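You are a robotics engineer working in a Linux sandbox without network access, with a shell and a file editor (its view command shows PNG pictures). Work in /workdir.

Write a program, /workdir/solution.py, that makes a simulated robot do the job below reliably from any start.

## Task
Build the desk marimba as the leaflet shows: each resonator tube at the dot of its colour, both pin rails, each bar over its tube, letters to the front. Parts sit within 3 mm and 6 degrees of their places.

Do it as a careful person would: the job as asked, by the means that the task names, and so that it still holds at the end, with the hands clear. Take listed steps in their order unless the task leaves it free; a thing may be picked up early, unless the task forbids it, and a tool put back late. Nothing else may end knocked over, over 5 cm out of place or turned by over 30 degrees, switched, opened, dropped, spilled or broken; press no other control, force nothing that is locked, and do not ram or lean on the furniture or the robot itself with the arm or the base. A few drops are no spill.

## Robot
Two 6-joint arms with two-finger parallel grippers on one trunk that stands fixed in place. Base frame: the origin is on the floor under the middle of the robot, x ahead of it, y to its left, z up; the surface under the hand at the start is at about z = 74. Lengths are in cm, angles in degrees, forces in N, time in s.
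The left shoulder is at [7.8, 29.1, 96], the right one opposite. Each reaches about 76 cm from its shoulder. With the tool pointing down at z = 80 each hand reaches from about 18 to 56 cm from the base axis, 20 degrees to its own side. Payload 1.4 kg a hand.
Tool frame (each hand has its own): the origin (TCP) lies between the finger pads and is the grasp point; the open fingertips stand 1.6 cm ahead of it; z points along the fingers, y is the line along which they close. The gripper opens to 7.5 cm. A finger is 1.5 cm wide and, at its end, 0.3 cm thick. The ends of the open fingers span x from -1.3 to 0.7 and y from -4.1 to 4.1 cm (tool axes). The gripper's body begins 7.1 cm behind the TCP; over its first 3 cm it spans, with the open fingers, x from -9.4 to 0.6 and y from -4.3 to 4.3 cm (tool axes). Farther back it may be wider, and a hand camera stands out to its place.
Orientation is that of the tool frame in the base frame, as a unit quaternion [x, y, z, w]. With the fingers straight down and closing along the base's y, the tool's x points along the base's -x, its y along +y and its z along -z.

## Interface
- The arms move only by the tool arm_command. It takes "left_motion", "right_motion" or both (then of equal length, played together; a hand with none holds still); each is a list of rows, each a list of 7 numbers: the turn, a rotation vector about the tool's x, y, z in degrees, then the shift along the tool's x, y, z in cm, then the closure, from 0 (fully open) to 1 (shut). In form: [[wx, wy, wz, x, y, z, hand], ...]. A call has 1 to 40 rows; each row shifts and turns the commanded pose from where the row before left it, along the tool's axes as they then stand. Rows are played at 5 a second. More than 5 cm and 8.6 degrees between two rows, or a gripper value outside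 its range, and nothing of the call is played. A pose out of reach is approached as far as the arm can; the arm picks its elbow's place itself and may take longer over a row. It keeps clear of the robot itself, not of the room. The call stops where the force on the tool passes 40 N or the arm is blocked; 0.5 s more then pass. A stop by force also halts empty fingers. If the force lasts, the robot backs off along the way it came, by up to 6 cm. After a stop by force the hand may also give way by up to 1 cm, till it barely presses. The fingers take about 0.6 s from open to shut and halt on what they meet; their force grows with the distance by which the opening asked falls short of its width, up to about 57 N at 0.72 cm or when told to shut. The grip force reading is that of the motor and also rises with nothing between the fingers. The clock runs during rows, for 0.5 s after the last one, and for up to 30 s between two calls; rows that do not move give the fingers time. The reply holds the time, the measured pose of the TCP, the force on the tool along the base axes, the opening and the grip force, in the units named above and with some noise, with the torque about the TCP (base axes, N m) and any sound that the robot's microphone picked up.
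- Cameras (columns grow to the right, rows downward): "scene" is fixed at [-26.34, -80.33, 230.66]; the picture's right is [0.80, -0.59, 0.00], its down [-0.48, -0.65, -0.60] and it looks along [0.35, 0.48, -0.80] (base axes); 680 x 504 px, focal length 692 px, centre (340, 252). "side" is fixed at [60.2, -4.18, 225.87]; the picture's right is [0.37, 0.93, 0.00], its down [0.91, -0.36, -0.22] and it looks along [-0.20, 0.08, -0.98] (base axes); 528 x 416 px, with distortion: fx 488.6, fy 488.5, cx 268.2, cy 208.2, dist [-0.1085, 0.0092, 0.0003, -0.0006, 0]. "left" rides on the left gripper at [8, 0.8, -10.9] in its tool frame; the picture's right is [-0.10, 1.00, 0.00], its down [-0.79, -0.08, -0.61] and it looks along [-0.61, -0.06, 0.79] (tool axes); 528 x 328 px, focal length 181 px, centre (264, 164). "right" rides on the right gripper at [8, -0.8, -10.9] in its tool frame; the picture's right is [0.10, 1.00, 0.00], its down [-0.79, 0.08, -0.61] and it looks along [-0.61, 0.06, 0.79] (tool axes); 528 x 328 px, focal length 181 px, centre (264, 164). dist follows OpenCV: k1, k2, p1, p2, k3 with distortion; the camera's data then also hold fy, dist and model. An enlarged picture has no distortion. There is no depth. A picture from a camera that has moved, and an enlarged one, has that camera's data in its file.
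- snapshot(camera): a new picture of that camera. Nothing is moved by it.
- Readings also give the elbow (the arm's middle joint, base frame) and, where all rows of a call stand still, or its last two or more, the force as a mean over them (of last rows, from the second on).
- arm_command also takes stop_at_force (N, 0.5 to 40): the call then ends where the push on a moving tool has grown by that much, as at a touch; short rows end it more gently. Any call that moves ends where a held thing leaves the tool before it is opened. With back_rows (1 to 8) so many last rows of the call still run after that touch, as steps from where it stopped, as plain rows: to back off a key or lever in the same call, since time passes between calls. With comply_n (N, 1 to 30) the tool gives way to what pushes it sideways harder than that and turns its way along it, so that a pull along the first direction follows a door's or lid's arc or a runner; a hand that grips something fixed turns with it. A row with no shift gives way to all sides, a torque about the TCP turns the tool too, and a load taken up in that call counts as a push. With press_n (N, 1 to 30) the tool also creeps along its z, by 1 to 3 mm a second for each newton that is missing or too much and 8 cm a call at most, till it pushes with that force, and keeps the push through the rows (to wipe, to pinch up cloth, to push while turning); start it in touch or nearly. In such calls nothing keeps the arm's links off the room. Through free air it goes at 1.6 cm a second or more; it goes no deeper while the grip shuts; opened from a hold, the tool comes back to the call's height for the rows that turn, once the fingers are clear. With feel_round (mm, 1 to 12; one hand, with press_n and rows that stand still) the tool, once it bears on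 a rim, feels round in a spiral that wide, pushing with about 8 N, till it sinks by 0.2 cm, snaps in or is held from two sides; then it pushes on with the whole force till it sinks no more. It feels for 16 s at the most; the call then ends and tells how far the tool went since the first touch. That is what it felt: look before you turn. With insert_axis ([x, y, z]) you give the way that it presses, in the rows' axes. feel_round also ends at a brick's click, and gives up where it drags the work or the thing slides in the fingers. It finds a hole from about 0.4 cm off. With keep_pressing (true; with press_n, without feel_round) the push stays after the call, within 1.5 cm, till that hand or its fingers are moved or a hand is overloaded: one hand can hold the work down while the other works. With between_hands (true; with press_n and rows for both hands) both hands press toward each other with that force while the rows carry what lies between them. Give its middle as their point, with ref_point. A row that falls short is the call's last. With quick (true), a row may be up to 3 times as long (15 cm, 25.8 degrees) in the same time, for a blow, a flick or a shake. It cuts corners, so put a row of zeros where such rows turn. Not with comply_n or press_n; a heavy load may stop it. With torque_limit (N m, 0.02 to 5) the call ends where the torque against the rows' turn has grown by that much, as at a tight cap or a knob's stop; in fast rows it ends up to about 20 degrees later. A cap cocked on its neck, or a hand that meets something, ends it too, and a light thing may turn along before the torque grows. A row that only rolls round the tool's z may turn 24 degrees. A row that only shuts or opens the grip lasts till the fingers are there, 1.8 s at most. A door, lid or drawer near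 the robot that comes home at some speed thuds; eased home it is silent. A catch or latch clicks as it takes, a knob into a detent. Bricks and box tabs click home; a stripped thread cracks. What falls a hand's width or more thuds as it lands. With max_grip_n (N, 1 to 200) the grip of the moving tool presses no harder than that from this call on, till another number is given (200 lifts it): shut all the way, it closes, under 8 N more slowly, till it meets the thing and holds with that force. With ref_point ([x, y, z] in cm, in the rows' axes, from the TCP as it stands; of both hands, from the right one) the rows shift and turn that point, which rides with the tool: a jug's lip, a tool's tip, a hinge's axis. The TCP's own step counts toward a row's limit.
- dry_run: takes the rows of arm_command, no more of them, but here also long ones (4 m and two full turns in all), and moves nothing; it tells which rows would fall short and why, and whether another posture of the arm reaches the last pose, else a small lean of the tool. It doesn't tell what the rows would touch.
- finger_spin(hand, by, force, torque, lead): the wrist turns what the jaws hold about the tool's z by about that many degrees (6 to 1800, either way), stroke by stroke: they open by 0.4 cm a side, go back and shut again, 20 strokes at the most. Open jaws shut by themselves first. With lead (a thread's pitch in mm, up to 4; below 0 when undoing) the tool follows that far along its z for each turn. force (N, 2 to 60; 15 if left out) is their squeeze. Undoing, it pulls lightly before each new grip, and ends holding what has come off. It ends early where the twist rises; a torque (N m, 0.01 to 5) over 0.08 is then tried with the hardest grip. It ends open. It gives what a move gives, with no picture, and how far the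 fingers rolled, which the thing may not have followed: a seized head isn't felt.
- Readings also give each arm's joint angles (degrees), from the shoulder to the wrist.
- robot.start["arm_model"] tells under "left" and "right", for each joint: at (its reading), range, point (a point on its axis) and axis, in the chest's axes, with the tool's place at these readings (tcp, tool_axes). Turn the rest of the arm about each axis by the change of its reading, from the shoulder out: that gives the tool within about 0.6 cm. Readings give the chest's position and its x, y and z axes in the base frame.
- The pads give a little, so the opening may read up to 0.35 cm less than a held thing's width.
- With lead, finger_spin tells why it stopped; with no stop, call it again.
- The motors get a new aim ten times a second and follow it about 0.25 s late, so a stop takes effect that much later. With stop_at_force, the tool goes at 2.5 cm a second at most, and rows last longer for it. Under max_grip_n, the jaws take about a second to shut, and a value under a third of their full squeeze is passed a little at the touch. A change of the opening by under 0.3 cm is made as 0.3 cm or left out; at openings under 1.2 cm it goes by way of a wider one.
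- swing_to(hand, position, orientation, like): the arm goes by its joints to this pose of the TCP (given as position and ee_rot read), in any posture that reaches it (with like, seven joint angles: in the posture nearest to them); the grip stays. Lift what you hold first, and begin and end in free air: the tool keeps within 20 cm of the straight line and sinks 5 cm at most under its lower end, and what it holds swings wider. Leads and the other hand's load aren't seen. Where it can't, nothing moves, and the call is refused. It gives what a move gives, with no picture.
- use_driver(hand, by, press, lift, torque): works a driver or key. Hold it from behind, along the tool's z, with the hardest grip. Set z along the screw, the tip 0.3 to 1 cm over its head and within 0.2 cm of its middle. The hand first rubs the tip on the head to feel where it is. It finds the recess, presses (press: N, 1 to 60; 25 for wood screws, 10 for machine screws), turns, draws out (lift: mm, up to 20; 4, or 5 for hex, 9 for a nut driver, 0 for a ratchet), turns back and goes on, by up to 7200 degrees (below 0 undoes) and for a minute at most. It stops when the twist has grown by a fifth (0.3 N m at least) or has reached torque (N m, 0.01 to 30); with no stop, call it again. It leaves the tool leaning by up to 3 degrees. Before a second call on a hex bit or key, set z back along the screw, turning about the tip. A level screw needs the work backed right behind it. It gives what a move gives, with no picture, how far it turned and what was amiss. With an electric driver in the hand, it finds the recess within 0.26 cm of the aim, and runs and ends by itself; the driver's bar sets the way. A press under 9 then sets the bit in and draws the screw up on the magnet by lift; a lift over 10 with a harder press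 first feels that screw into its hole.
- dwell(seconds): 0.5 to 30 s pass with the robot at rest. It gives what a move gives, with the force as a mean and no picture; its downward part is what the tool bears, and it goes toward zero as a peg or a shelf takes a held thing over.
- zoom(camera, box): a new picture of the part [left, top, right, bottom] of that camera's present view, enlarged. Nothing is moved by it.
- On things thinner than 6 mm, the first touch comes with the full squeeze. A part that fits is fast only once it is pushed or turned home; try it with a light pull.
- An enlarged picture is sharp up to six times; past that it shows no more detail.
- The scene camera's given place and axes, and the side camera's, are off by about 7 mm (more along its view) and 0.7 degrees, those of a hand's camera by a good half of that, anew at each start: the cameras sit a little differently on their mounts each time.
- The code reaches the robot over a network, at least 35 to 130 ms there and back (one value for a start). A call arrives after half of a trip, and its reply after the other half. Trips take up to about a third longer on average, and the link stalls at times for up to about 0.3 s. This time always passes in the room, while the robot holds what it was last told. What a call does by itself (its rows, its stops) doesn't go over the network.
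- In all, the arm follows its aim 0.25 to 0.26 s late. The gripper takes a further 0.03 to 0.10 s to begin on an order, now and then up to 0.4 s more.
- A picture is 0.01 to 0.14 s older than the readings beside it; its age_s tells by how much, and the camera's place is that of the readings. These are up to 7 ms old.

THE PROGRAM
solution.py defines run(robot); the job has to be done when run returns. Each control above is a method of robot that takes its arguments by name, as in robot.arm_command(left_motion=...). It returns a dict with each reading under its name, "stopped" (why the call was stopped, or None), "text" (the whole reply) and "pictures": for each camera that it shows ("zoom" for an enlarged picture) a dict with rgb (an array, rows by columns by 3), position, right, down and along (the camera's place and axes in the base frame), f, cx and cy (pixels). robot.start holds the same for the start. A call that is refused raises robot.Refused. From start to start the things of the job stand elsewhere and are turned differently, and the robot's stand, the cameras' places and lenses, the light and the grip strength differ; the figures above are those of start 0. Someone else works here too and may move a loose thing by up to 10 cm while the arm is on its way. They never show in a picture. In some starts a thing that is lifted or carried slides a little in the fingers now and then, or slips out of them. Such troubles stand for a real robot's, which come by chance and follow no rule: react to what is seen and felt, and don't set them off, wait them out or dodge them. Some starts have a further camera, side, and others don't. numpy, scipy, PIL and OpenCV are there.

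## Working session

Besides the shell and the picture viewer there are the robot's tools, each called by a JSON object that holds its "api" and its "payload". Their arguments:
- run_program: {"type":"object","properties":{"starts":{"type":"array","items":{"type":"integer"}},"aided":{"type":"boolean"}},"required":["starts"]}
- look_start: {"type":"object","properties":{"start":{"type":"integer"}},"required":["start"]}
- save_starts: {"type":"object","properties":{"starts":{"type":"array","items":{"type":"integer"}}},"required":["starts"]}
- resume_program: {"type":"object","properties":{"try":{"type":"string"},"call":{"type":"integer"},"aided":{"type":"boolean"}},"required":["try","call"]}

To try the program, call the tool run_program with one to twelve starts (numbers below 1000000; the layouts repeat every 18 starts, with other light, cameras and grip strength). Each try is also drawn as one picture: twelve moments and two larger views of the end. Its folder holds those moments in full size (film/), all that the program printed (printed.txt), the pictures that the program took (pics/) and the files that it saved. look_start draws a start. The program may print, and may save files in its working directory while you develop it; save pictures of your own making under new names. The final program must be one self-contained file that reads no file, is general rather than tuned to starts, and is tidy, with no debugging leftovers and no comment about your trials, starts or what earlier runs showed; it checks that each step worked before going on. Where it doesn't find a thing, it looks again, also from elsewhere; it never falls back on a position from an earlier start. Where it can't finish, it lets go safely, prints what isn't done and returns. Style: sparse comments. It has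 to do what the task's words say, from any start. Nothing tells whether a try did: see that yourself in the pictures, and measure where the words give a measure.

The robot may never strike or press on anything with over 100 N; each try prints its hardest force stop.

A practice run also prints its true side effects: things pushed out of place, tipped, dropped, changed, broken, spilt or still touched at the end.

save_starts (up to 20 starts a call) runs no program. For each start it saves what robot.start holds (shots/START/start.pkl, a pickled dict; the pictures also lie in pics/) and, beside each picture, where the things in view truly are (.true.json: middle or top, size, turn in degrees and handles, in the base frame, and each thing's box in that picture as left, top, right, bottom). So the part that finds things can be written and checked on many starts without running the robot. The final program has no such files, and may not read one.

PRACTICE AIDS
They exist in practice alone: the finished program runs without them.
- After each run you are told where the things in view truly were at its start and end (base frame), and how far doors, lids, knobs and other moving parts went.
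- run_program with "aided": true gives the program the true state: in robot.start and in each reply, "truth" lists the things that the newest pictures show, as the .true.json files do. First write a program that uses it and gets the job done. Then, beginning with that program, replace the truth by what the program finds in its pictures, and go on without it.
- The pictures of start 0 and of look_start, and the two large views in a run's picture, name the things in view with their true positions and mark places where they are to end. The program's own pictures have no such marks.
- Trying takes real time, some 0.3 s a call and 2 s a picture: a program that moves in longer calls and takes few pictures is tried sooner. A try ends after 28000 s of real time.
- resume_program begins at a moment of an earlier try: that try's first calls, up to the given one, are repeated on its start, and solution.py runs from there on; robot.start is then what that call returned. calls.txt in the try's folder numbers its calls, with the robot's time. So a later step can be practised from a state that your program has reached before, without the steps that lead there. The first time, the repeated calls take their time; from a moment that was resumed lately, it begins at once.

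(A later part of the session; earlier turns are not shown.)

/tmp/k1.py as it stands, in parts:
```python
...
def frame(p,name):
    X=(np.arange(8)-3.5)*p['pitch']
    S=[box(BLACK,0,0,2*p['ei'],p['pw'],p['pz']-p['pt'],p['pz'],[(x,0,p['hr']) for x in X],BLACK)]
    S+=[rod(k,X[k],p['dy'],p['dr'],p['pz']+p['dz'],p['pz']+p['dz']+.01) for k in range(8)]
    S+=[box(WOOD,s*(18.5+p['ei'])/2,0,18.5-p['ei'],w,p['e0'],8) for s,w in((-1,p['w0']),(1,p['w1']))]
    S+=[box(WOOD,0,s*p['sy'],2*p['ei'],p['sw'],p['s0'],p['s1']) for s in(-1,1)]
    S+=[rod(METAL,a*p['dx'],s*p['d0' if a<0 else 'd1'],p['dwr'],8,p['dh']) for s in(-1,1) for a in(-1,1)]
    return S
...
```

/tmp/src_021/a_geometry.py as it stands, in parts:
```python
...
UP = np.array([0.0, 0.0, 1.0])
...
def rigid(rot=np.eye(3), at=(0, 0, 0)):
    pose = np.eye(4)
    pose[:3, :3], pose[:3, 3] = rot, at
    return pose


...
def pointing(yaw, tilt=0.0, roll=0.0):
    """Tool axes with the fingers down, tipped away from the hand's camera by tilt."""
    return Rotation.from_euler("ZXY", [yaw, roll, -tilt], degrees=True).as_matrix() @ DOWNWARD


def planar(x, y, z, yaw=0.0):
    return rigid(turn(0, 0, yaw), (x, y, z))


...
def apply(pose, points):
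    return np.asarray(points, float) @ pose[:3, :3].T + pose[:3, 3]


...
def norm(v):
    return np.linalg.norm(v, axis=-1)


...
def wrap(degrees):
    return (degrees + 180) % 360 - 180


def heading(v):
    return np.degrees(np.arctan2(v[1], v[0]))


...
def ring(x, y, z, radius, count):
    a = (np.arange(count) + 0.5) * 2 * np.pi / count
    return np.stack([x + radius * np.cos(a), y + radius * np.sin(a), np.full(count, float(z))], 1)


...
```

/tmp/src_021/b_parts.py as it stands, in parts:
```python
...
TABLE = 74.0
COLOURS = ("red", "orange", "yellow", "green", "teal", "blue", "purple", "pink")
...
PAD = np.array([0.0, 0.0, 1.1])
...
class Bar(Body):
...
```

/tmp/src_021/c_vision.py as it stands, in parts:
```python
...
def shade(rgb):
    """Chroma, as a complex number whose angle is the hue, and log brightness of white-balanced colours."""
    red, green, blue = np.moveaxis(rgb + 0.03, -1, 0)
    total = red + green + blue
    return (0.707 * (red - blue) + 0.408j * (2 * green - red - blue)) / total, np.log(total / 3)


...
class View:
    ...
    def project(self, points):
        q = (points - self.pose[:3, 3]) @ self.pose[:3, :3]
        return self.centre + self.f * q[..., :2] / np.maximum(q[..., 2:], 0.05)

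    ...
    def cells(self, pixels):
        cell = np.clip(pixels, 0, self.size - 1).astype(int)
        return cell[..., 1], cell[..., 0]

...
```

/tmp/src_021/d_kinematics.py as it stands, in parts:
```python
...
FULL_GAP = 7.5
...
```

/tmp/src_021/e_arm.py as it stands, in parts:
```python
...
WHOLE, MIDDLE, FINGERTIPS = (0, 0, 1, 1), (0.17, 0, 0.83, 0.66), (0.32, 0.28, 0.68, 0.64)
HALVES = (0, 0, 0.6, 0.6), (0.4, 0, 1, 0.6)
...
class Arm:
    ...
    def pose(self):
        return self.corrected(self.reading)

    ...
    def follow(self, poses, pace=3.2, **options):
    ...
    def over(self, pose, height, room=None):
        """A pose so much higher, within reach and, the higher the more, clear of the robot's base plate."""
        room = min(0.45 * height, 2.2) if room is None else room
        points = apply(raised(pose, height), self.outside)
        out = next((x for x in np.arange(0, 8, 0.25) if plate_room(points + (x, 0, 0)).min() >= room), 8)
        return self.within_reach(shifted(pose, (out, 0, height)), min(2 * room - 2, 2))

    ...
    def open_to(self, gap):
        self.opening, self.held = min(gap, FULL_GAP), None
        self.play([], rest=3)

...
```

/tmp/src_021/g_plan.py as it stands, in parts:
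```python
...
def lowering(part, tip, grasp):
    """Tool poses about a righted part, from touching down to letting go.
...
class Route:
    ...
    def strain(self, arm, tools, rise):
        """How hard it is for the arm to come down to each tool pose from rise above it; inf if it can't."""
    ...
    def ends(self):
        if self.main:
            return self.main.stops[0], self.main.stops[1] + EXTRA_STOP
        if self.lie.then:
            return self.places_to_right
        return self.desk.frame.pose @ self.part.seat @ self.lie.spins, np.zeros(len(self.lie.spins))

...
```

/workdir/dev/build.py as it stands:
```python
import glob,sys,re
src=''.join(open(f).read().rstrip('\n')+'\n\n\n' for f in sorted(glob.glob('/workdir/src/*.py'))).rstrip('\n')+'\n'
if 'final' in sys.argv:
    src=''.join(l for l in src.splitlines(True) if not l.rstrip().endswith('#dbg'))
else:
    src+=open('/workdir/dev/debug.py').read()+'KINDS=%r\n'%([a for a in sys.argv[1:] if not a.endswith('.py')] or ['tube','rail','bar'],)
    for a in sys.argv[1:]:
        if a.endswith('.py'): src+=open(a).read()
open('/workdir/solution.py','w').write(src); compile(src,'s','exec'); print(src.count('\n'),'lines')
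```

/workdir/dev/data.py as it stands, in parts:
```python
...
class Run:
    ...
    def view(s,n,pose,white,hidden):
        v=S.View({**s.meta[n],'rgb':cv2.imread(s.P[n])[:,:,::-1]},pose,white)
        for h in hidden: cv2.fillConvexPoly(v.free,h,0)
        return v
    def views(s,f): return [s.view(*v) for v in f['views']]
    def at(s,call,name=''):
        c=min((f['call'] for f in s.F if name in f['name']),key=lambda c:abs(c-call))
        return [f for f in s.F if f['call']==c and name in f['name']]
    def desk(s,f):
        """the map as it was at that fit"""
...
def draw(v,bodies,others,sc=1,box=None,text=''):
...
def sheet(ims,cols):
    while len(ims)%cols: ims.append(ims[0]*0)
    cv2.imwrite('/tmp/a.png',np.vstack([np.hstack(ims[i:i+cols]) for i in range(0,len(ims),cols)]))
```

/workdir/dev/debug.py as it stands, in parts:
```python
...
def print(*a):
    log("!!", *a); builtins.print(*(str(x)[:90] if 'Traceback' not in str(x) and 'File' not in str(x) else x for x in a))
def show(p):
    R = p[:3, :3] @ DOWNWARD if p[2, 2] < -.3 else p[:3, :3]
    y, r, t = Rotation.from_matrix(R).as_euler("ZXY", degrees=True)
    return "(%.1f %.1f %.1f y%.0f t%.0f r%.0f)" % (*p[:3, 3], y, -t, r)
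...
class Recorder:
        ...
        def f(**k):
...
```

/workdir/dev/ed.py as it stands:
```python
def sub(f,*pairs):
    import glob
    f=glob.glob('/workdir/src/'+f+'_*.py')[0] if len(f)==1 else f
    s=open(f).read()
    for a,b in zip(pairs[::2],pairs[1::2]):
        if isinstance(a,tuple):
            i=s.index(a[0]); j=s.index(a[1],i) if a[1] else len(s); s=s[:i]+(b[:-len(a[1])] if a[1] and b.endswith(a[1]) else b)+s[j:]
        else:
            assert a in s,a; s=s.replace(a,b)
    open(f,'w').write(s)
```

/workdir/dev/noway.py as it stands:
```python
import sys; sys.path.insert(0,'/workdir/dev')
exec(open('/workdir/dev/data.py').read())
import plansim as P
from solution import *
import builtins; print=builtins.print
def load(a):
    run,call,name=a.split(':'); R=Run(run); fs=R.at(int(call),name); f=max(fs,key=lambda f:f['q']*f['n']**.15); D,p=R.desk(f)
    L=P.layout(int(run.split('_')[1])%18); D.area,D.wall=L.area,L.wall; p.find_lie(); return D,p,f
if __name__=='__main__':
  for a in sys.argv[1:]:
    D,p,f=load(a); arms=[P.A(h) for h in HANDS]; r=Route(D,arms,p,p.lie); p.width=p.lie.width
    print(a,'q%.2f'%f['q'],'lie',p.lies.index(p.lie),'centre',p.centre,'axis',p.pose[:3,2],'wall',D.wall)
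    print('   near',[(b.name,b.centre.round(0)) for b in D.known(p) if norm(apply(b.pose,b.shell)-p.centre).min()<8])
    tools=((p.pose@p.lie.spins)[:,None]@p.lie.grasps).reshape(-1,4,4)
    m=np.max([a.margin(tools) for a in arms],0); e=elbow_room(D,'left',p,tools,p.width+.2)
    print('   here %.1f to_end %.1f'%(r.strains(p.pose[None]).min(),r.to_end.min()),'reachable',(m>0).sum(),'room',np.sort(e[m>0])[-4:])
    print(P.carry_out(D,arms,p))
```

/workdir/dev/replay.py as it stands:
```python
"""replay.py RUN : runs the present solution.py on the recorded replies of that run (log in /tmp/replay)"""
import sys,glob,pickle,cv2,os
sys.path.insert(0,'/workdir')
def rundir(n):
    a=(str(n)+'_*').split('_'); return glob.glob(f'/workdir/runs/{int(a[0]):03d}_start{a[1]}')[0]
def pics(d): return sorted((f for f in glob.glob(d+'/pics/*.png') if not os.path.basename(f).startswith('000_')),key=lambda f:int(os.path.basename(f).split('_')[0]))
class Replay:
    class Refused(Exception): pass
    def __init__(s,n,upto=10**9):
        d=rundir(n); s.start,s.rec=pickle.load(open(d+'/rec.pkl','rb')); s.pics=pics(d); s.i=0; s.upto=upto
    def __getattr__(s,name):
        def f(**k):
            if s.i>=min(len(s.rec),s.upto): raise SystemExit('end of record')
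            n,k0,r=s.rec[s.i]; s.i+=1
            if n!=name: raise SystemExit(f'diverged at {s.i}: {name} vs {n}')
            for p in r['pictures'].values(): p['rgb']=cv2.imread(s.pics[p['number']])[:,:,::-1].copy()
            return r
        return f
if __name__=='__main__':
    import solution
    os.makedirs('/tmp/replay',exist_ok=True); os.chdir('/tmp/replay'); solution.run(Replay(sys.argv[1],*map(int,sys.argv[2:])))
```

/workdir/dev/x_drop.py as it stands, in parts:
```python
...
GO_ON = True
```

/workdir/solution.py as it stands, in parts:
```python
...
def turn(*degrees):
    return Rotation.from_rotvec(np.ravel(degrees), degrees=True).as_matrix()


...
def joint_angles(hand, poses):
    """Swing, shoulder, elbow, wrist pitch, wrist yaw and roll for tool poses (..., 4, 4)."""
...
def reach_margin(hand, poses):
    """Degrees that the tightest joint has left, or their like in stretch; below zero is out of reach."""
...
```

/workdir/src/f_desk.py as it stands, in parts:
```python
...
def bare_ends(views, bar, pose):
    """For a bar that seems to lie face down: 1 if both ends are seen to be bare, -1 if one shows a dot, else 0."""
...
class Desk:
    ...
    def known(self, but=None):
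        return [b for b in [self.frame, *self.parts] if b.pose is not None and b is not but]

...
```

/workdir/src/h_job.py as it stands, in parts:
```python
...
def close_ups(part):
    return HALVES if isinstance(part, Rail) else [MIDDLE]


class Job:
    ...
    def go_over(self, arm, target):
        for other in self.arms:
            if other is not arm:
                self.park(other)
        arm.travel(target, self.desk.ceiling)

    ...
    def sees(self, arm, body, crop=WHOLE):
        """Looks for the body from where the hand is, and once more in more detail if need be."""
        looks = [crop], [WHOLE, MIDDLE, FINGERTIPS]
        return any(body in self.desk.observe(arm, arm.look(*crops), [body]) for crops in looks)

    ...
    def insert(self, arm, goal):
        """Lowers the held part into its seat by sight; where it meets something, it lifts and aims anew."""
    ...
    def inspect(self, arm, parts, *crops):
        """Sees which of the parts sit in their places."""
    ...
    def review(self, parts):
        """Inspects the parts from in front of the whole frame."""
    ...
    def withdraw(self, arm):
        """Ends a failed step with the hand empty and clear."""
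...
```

```bash
cd /workdir; python3 - <<'EOF'
exec(open('/workdir/dev/data.py').read())
ims=[]
for run,c,name in(('22_103',655,'green bar'),('22_107',599,'blue bar'),('22_107',644,'blue bar'),('22_101',286,'frame')):
    R=Run(run); fs=R.at(c,name); f=max(fs,key=lambda f:f['q']); D,b=R.desk(f); V=R.views(f)
    print(run,c,[(round(float(x['q']),2),x['n']) for x in fs][:6],S.show(f['pose']),S.bare_ends(V,b,f['pose']) if 'bar' in name else '')
    ims.append(cv2.resize(draw(V[0],[(b.solids,f['pose'])],[(o.solids,o.pose) for o in D.known(b)],1,text=f'{run} {c}'),(470,292)))
sheet(ims,2)
EOF
```

```text
22_103 655 [(0.85, 311), (0.85, 311), (0.85, 311), (0.84, 313), (0.0, 0), (0.0, 0)] (25.2 10.2 75.3 y-180 t-0 r-0) -1
22_107 599 [(0.86, 332), (0.87, 330), (0.86, 332), (0.85, 335)] (26.2 -11.8 75.3 y-155 t0 r-1) -1
22_107 644 [(0.86, 320), (0.81, 316), (0.84, 321), (0.83, 317)] (28.3 6.6 75.2 y179 t-1 r-1) -1
22_101 286 [(0.07, 850), (0.06, 845), (0.08, 772), (0.08, 810), (0.5, 644), (0.18, 414)] (46.2 -0.2 74.7 y-108 t2 r2) 
```

View /tmp/a.png

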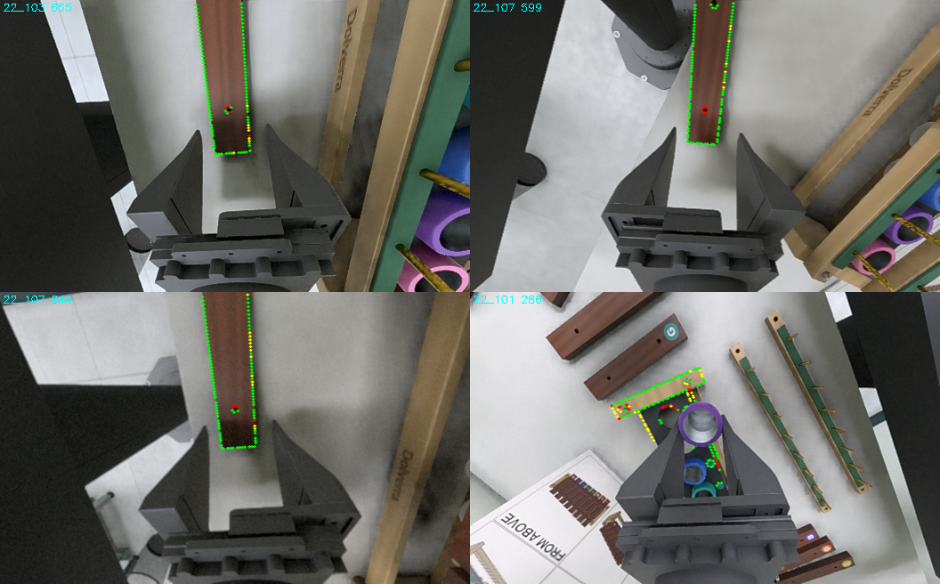

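```bash
cd /workdir; dev/lg 22_115 604 612 110 'grip|put'; dev/lg 22_107 645 662 110 'grip|put|  at'; cat > /tmp/be.py <<'EOF'
exec(open('/workdir/dev/data.py').read())
from multiprocessing import Pool
def one(run):
    R=Run(run); out=[]; seen=set()
    for f in R.F:
        if 'bar' in f['name'] and f['q']>.74 and f['n']>60 and f['pose'][2,3]<77 and (f['call'],f['name']) not in seen:
            down=f['pose'][2,2]<0
            if not down and f['call']%4: continue
            seen.add((f['call'],f['name'])); b=S.Bar(S.COLOURS.index(f['name'].split()[0]))
            if down and not(f['name']=={'22_103':'green bar','22_107':'blue bar'}.get(run) and f['pose'][0,3]<31): continue
            for v in R.views(f):
                for side in((-1,1) if down else(-1,)):
                    d,w=(v.project(S.apply(f['pose'],S.ring(0,side*(b.high[1]-y),0 if down else 1.5,.7,10))) for y in(1.7,4.2))
                    if v.sees(d).all() and v.sees(w).all():
                        (c1,b1),(c2,b2)=(S.shade(np.median(v.rgb[v.cells(p)],0)) for p in(d,w))
                        out.append(('down' if down else f['name'],abs(c1-c2),b1-b2))
    return out
O=sum(Pool(2).map(one,['22_103','22_107','22_100','22_105']),[])
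for k in sorted({o[0] for o in O}):
    X=np.array([o[1:] for o in O if o[0]==k]); print(k,len(X),'chroma',np.percentile(X[:,0],(2,50,98)),'bright',np.percentile(X[:,1],(2,50,98)),'sum',np.percentile(X[:,0]+.15*X[:,1],(0,2,50,98,100)))
EOF
python3 /tmp/be.py
```

```text
606 grip .71/97 [.55 -3.35 -.76] [.05 -.02 .11]
608 grip .90/84 [-.46 -.43 -.09] [.01 -.01 .02]
610 grip .99/85 [.31 -.41 .26] [.01 . -.04]
611 put (36.1 30.2 73.9 y-90 t-0 r0) [.5 -.8 2.1]
653 at [.18 .05 -.15] [1.3 .1 12.3]
656 grip .98/105 [.12 -3.33 .71] [.06 -.02 -.12]
658 grip 1.00/102 [-.23 -.46 -.02] [.02 .05 -.1]
660 grip 1.00/101 [-.02 -.46 .] [. -.02 .03]
661 put (32.6 -15.2 74.0 y-150 t-0 r0) [-.7 .4 .6]
blue bar 22 chroma [0.24 0.43 0.52] bright [0.25 0.42 0.7 ] sum [0.26 0.3  0.49 0.62 0.63]
down 95 chroma [0.   0.01 0.06] bright [-1.1  -0.03  0.16] sum [-0.14 -0.12  0.01  0.07  0.1 ]
green bar 17 chroma [0.16 0.26 0.31] bright [0.01 0.31 0.67] sum [0.15 0.17 0.31 0.35 0.35]
orange bar 15 chroma [0.01 0.06 0.13] bright [0.48 0.55 0.74] sum [0.12 0.12 0.15 0.2  0.21]
pink bar 27 chroma [0.07 0.14 0.44] bright [0.35 0.87 1.27] sum [0.11 0.17 0.29 0.5  0.5 ]
purple bar 45 chroma [0.14 0.27 0.43] bright [-0.05  0.48  0.98] sum [0.1  0.19 0.35 0.49 0.5 ]
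red bar 18 chroma [0.03 0.08 0.22] bright [0.24 0.42 0.77] sum [0.1  0.11 0.15 0.26 0.27]
teal bar 22 chroma [0.18 0.3  0.44] bright [0.25 0.48 0.8 ] sum [0.2  0.23 0.39 0.52 0.53]
yellow bar 21 chroma [0.07 0.1  0.19] bright [0.7  0.87 0.98] sum [0.19 0.19 0.24 0.31 0.31]
```

```bash
cd /workdir; python3 - <<'EOF'
import sys; sys.path.insert(0,'dev')
from ed import sub
sub('f','''            dot, wood = (np.median(view.rgb[view.cells(pixels)], 0) for pixels in (dot, wood))
            bare[side] = norm(dot - wood) < 0.35 * norm(wood)
''','''            chroma, brightness = shade(np.median(view.rgb[view.cells(np.array([dot, wood]))], 1))
            bare[side] = abs(chroma[0] - chroma[1]) < 0.1 and brightness[0] < brightness[1] + 0.22
''')
sub('b','grasps.append(rigid(rot, hold - rot @ PAD))','grasps.append(rigid(rot, hold - rot @ PAD + 0.01 * abs(roll) * UP))',
'+ abs(roll) / 2)','+ 0.4 * abs(roll))','rolls=(-8, 0, 8)','rolls=(-10, 0, 10)')
sub('d','(2.3, 2.3, 1.6, 0.9, 0.6, 0.3)','(2.5, 2.5, 1.7, 0.9, 0.6, 0.3)')
sub('g','''            for tools in np.stack([lowering(part, tip, grasp)[::4] for grasp in grasps], 1):
                live = np.isfinite(cost)
                cost[live] = np.maximum(cost[live], self.strain(arm, (ends[:, None] @ tools)[live], 9))
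''','''            way = np.stack([lowering(part, tip, grasp)[::4] for grasp in grasps], 1)
            for tools, rise in zip(way, (self.desk.ceiling - TABLE, 3, 3, 9) if len(way) > 1 else (9,)):
                live = np.isfinite(cost)
                cost[live] = np.maximum(cost[live], self.strain(arm, (ends[:, None] @ tools)[live], rise))
''')
sub('h','''        arm.follow([arm.over(target, 1.4), target], 1)
        if abs(arm.pose[2, 3] - target[2, 3]) > 0.1:
''','''        free = arm.force
        arm.follow([arm.over(target, 1.4), target], 1)
        if abs(arm.pose[2, 3] - target[2, 3]) > 0.1 and norm(arm.force - free) < 7:
''',
('    def review(self','    def withdraw('),
'''    def review(self, parts):
        """Inspects the parts from in front of the whole frame, and those that seem amiss from close by."""
        def look_at(spot, some, back, height, *crops):
            arm = self.arms[int(spot[1] < 0)]
            yaw = wrap(2 * heading(self.desk.frame.pose[:3, 1])) / 2
            self.go_over(arm, rigid(pointing(yaw, 16), apply(planar(*spot, TABLE, yaw), (-back, 0, height))))
            arm.open_to(FULL_GAP)
            self.inspect(arm, some, WHOLE, *crops)

        look_at(self.desk.frame.pose[:2, 3], parts, 7, 25, *HALVES)
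        for part in parts:
            if not part.seated:
                look_at((self.desk.frame.pose @ part.seat)[:2, 3], [part], -2, 17, *close_ups(part))

''')
EOF
python3 dev/build.py; (python3 dev/plansim.py 12 0 1 2 3 4 5 6 7 8 & python3 dev/plansim.py 12 9 10 11 12 13 14 15 16 17; wait) | cut -c1-200 | tr '\n' ';'; echo;  (python3 dev/plansim.py fall bar 2 0 1 4 6 7 & python3 dev/plansim.py fall bar 2 11 13 15 16 17; wait) | sed -E 's/ [lr]\[.*\] ([lr]\[)/ .. \1/' | cut -c1-120; python3 dev/noway.py "22_108:412:rail" 2>&1 | tail -4 | cut -c1-250; dev/lg 22_108 0 418 2000 'observe' | grep -o "^[0-9]* \|rear rail [^|]*" | tr '\n' ' ' | sed -E 's/([0-9]+ +)+([0-9]+ +rear)/\2/g' | tail -c 400
```

```text
1740 lines
9 moves 21 11s ;10 moves 20 17s ;0 moves 27 33s ;11 moves 19 6s ;1 moves 19 6s ;12 moves 21 10s ;13 moves 19 3s ;2 moves 21 9s ;14 moves 20 10s ;3 moves 20 15s ;4 moves 19 4s ;5 moves 21 14s ;6 moves 22 12s ;7 moves 18 5s purB l[(38 23 76 y-1 t10 r-10) c2>(37 -9 85 y-0 t10 r-10) c21];15 moves 26 42s ;8 moves 21 10s ;16 moves 21 10s ;17 moves 21 13s ;
0 blue bar 1 n 1 worst 6 1s  l[(36 52 75 y12 t34) c1>(23 52 88 y-60 t106) c6 tip72] 
11 orange bar 1 n 2 worst 4 2s  .. r[(25 1 75 y90 t-20) c4>(25 14 91 y90 t-92) c0 tip-72] 
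0 purple bar 1 n 1 worst 5 1s  l[(44 33 75 y10 t-20) c5>(29 -19 87 y-75 t-92) c0 tip-72] 
1 green bar 1 n 1 worst 5 1s  r[(48 -36 75 y18 t-10) c0>(32 19 89 y90 t-82) c5 tip-72] 
11 orange bar 1 n 2 worst 4 2s  .. r[(25 1 75 y90 t-20) c4>(25 14 91 y90 t-92) c0 tip-72] 
1 teal bar 1 n 2 worst 5 2s  .. r[(25 -1 75 y90 t-20) c4>(29 18 89 y75 t-92) c0 tip-72] 
13 purple bar 1 n 1 worst 5 1s  l[(45 34 75 y-25 t-20) c5>(25 -20 87 y-90 t-92) c0 tip-72] 
13 pink bar 1 n 1 worst 4 1s  r[(43 -27 75 y17 t-20) c4>(25 16 87 y90 t-92) c3 tip72] 
4 blue bar 1 n 2 worst 4 2s  .. r[(29 -5 75 y-60 t-20) c4>(24 15 88 y105 t-92) c1 tip72] 
4 pink bar 1 n 1 worst 6 1s  r[(44 -33 75 y-5 t-20) c6>(24 15 87 y105 t-92) c2 tip72] 
15 blue bar 1 n 1 worst 5 2s  l[(40 54 75 y21 t34) c1>(24 45 88 y-75 t106) c5 tip72] 
15 pink bar 1 n 1 worst 4 2s  r[(37 -34 75 y7 t34) c1>(24 -14 87 y-75 t106) c4 tip72] 
6 green bar 1 n 2 worst 4 2s  .. l[(25 -3 75 y-90 t-20) c4>(24 -10 89 y-105 t-92) c1 tip-72] 
16 teal bar 1 n 1 worst 6 1s  l[(36 -13 75 y2 t34) c1>(26 22 89 y105 t106) c6 tip72] 
6 teal bar 1 n 1 worst 7 1s  r[(34 -20 75 y9 t34) c1>(26 -22 89 y-105 t106) c7 tip72] 
7 blue bar 1 n 1 worst 4 1s  l[(44 41 75 y-30 t-20) c4>(26 -20 88 y-75 t-92) c0 tip72] 
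16 teal bar 1 n 1 worst 6 1s  l[(36 -5 75 y-1 t34) c5>(26 22 89 y105 t106) c6 tip72] 
7 pink bar 1 n 1 worst 4 0s  r[(45 -37 75 y-8 t34) c1>(24 -14 87 y-75 t106) c4 tip-72] 
17 blue bar 1 n 1 worst 6 1s  l[(46 31 75 y29 t34) c1>(31 12 88 y75 t106) c6 tip72] 
17 purple bar 1 n 1 worst 6 1s  l[(40 17 75 y-9 t34) c4>(31 12 88 y75 t106) c6 tip-72] 
22_108:412:rail q0.93 lie 0 centre [50.12  9.88 84.25] axis [ 0.01 -0.    1.  ] wall 68.18282445460184
   near [('frame', array([45., 10., 79.])), ('yellow tube', array([45.,  4., 80.])), ('green tube', array([45.,  8., 80.])), ('teal tube', array([45., 12., 81.])), ('blue tube', array([46., 16., 81.]))]
   here 0.3 to_end 0.6 reachable 25 room [2.35 2.35 2.35 2.35]
(' l[(49.8 9.9 86.0 y-3 t20 r-0) c0>(49.8 9.9 85.8 y-3 t20 r-0) c0 tip0]', array(0.36), 1)
-.13 .32] 88  rear rail .72/236 [-.65 -.27 .2] 96  rear rail .88/149 [-.22 -.59 .29] 137  rear rail .82/157 [-1.02 -1.78 -.15] 230  rear rail .92/192 [-.14 -1.5 .12] 246  rear rail .67/346 [.88 -.84 .54]  248  rear rail .66/231 [-.03 .05 .16]  256  rear rail .95/271 [.19 -1.84 .12] 286  rear rail .91/237 [.17 -1.33 .13] 322  rear rail .69/125 [-.39 -.7 -.14]  418  rear rail .87/521 [-.4 -1.88 .2] 
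```

```bash
cd /workdir; dev/lg 22_103 600 712 120 'plan|travel|put|!!' | grep -v "26.0 -\?38.0"; python3 - <<'EOF'
exec(open('/workdir/dev/data.py').read())
from solution import *
import builtins; print=builtins.print
R=Run('22_103')
for c in(628,674):
    r=R.rec[c-2][2]; k=c-2
    while 'right_ee_rot' not in r: k-=1; r=R.rec[k][2]
    T=rigid(Rotation.from_quat(r['right_ee_rot']).as_matrix(),r['right_position']); rows=np.array(R.rec[c-1][1]['right_motion']); print(c,len(rows),R.rec[c-2][0])
    for i,row in enumerate(rows):
        T=T@rigid(turn(row[:3]),row[3:6])
        if i%4==0 or i==len(rows)-1: print(' ',i+1,T[:3,3].round(),joint_angles('right',T).round(),'%.0f'%reach_margin('right',T))
EOF
```

```text
606 !! green bar: the green bar slipped out
608 travel right (43.9 -24.7 90.7 y-3 t26 r1) off [. . .01] [9. 12. 110. 32. -5. 10.]
609 travel right (48.0 -30.0 94.0 y15 t15 r0) off [.11 -.13 .07] [. 27. 80. 56. 2. -14.]
614 travel right (41.0 -37.0 97.0 y-0 t8 r0) off [.32 .03 -.3] [-10. 21. 83. 67. 1. -11.]
617 plan green bar 1 right (34.7 -34.7 75.8 y7 t34 r0) makeshift 0 totals [18.89]
618 travel right (34.7 -34.7 89.8 y7 t34 r0) off [-.73 -.05 -.03] [-13. -14. 139. 22. 9. -16.]
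628 travel right (15.9 -10.8 104.6 y-60 t106 r1) off [7.01 -5.9 -.54] [-4. -1. 118. 87. 52. 28.]
629 !! green bar: the right arm fell short
630 travel right (23.0 -15.9 104.8 y-58 t-54 r23) off [-.67 .06 -.73] [-2. -1. 120. 87. 54. 31.]
631 travel right (25.5 4.6 90.0 y91 t34 r-0) off [-3. -20.28 14.33] [-2. -1. 119. 87. 54. 31.]
636 put (25.6 12.7 75.5 y-180 t-0 r-0) [-.1 -.9 .]
640 travel right (26.0 4.9 89.9 y91 t35 r-1) off [-.01 .09 -.08] [56. 12. 113. 24. 18. -31.]
642 travel left (30.0 22.0 94.0 y-80 t10 r0) off [-.21 .22 .17] [-21. -6. 118. 61. -9. 58.]
646 plan green bar 1 left (26.0 3.1 75.9 y-90 t-20 r0) makeshift 0 totals [18.41]
647 travel left (26.0 3.1 90.0 y-90 t-20 r0) off [-.08 -.57 .02] [-61. 38. 77. 79. 8. 28.]
655 !! green bar: the green bar is not where it was
656 travel left (25.5 2.8 90.1 y-89 t-21 r0) off [.1 -.1 -.42] [-62. 39. 77. 80. 8. 27.]
657 travel left (26.0 12.0 98.0 y-0 t-0 r0) off [-.07 .23 .17] [-36. 4. 99. 74. -. -35.]
661 plan green bar 1 right (26.2 3.0 75.8 y91 t34 r0) makeshift 0 totals [18.48]
663 travel right (26.2 3.0 89.8 y91 t34 r0) off [.29 -.35 .08] [53. 10. 114. 27. 19. -31.]
674 travel right (23.1 -18.8 104.4 y-89 t106 r-0) off [-4.61 5.8 -1.07] [13. 1. 117. 87. 51. 19.]
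675 !! green bar: the right arm fell short
676 travel right (18.8 -13.3 103.8 y-37 t-50 r31) off [-.01 .13 -.41] [11. 1. 118. 87. 53. 20.]
677 travel right (25.5 -19.2 90.0 y90 t34 r-0) off [-.73 .22 .24] [15. -17. 138. 49. 33. -69.]
681 put (25.7 -11.4 75.6 y-180 t-1 r0) [-.4 -.4 .7]
685 travel right (26.0 -19.3 89.9 y90 t34 r-2) off [.03 -.15 -.14] [15. -16. 139. 46. 31. -72.]
686 travel right (30.0 -22.0 94.0 y80 t10 r0) off [.05 .18 .09] [22. -4. 117. 61. 9. -59.]
690 plan green bar 1 right (26.0 -3.7 75.9 y90 t-20 r0) makeshift 0 totals [16.89]
691 travel right (26.0 -3.7 90.0 y90 t-20 r0) off [.01 .16 -.11] [61. 39. 77. 81. -9. -28.]
701 travel right (25.5 16.1 103.9 y90 t-92 r-1) off [.12 -.2 -.27] [57. 9. 125. -41. 32. -2.]
707 put (25.8 1.0 70.0 y-0 t0 r48) [-1. -1.8 .]
712 travel left (30.0 22.0 94.0 y-80 t10 r0) off [.11 .09 .05] [-21. -6. 118. 60. -9. 59.]
628 24 zoom
  1 [ 35. -35.  82.] [-12.  -0. 150.  -4.  10. -16.] 18
  5 [ 34. -33.  91.] [-13. -13. 135.  29.  13. -13.] 27
  9 [ 30. -28.  95.] [-13. -10. 122.  55.  25.  -1.] 15
  13 [ 26. -23. 100.] [-12.  -7. 117.  75.  38.  11.] 11
  17 [ 25. -19. 103.] [ -8.   0. 114.  87.  49.  23.] 1
  21 [ 20. -13. 105.] [  4.   1. 125.  92.  61.  35.] -4
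  24 [ 16. -11. 104.] [ 13.   1. 133.  91.  67.  41.] -3
674 2 arm_command
  1 [ 19. -13. 103.] [ 11.   2. 117.  89.  52.  19.] -1
  2 [ 19. -13. 103.] [ 11.   2. 117.  89.  52.  19.] -1
```

```bash
cd /workdir; python3 - <<'EOF'
import sys; sys.path.insert(0,'dev')
from ed import sub
sub('g','(self.desk.ceiling - TABLE, 3, 3, 9)','(self.desk.ceiling - TABLE + 3, 3, 3, 9)')
open('dev/x_bars.py','w').write('NDROP = (0, 1, 4); MAX_CALLS = 1100; GO_ON = False\n')
EOF
python3 dev/build.py rail bar dev/x_drop.py dev/x_bars.py; rm -rf /tmp/src_022; cp -r src /tmp/src_022; python3 dev/plansim.py fall bar 2 0 6 16 | sed -E 's/ [lr]\[.*\] ([lr]\[)/ .. \1/' | cut -c1-120
```

```text
1768 lines
0 blue bar 1 n 1 worst 10 1s  l[(36 52 75 y12 t34) c1>(31 21 88 y-135 t106) c10 tip72] 
0 purple bar 1 n 1 worst 5 1s  l[(44 33 75 y10 t-20) c5>(29 -19 87 y-75 t-92) c0 tip-72] 
6 green bar 1 n 2 worst 4 2s  .. l[(25 -3 75 y-90 t-20) c4>(24 -10 89 y-105 t-92) c1 tip-72] 
6 teal bar 1 n 2 worst 4 2s  .. l[(25 -2 75 y-90 t-20) c4>(24 -16 89 y-105 t-92) c0 tip72] 
16 teal bar 1 n 1 worst 8 1s  l[(36 -13 75 y-178 t-20) c8>(37 -13 89 y-60 t-92) c0 tip72] 
16 teal bar 1 n 2 worst 5 2s  .. r[(25 2 75 y90 t-20) c4>(25 17 89 y90 t-92) c1 tip72] 
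```

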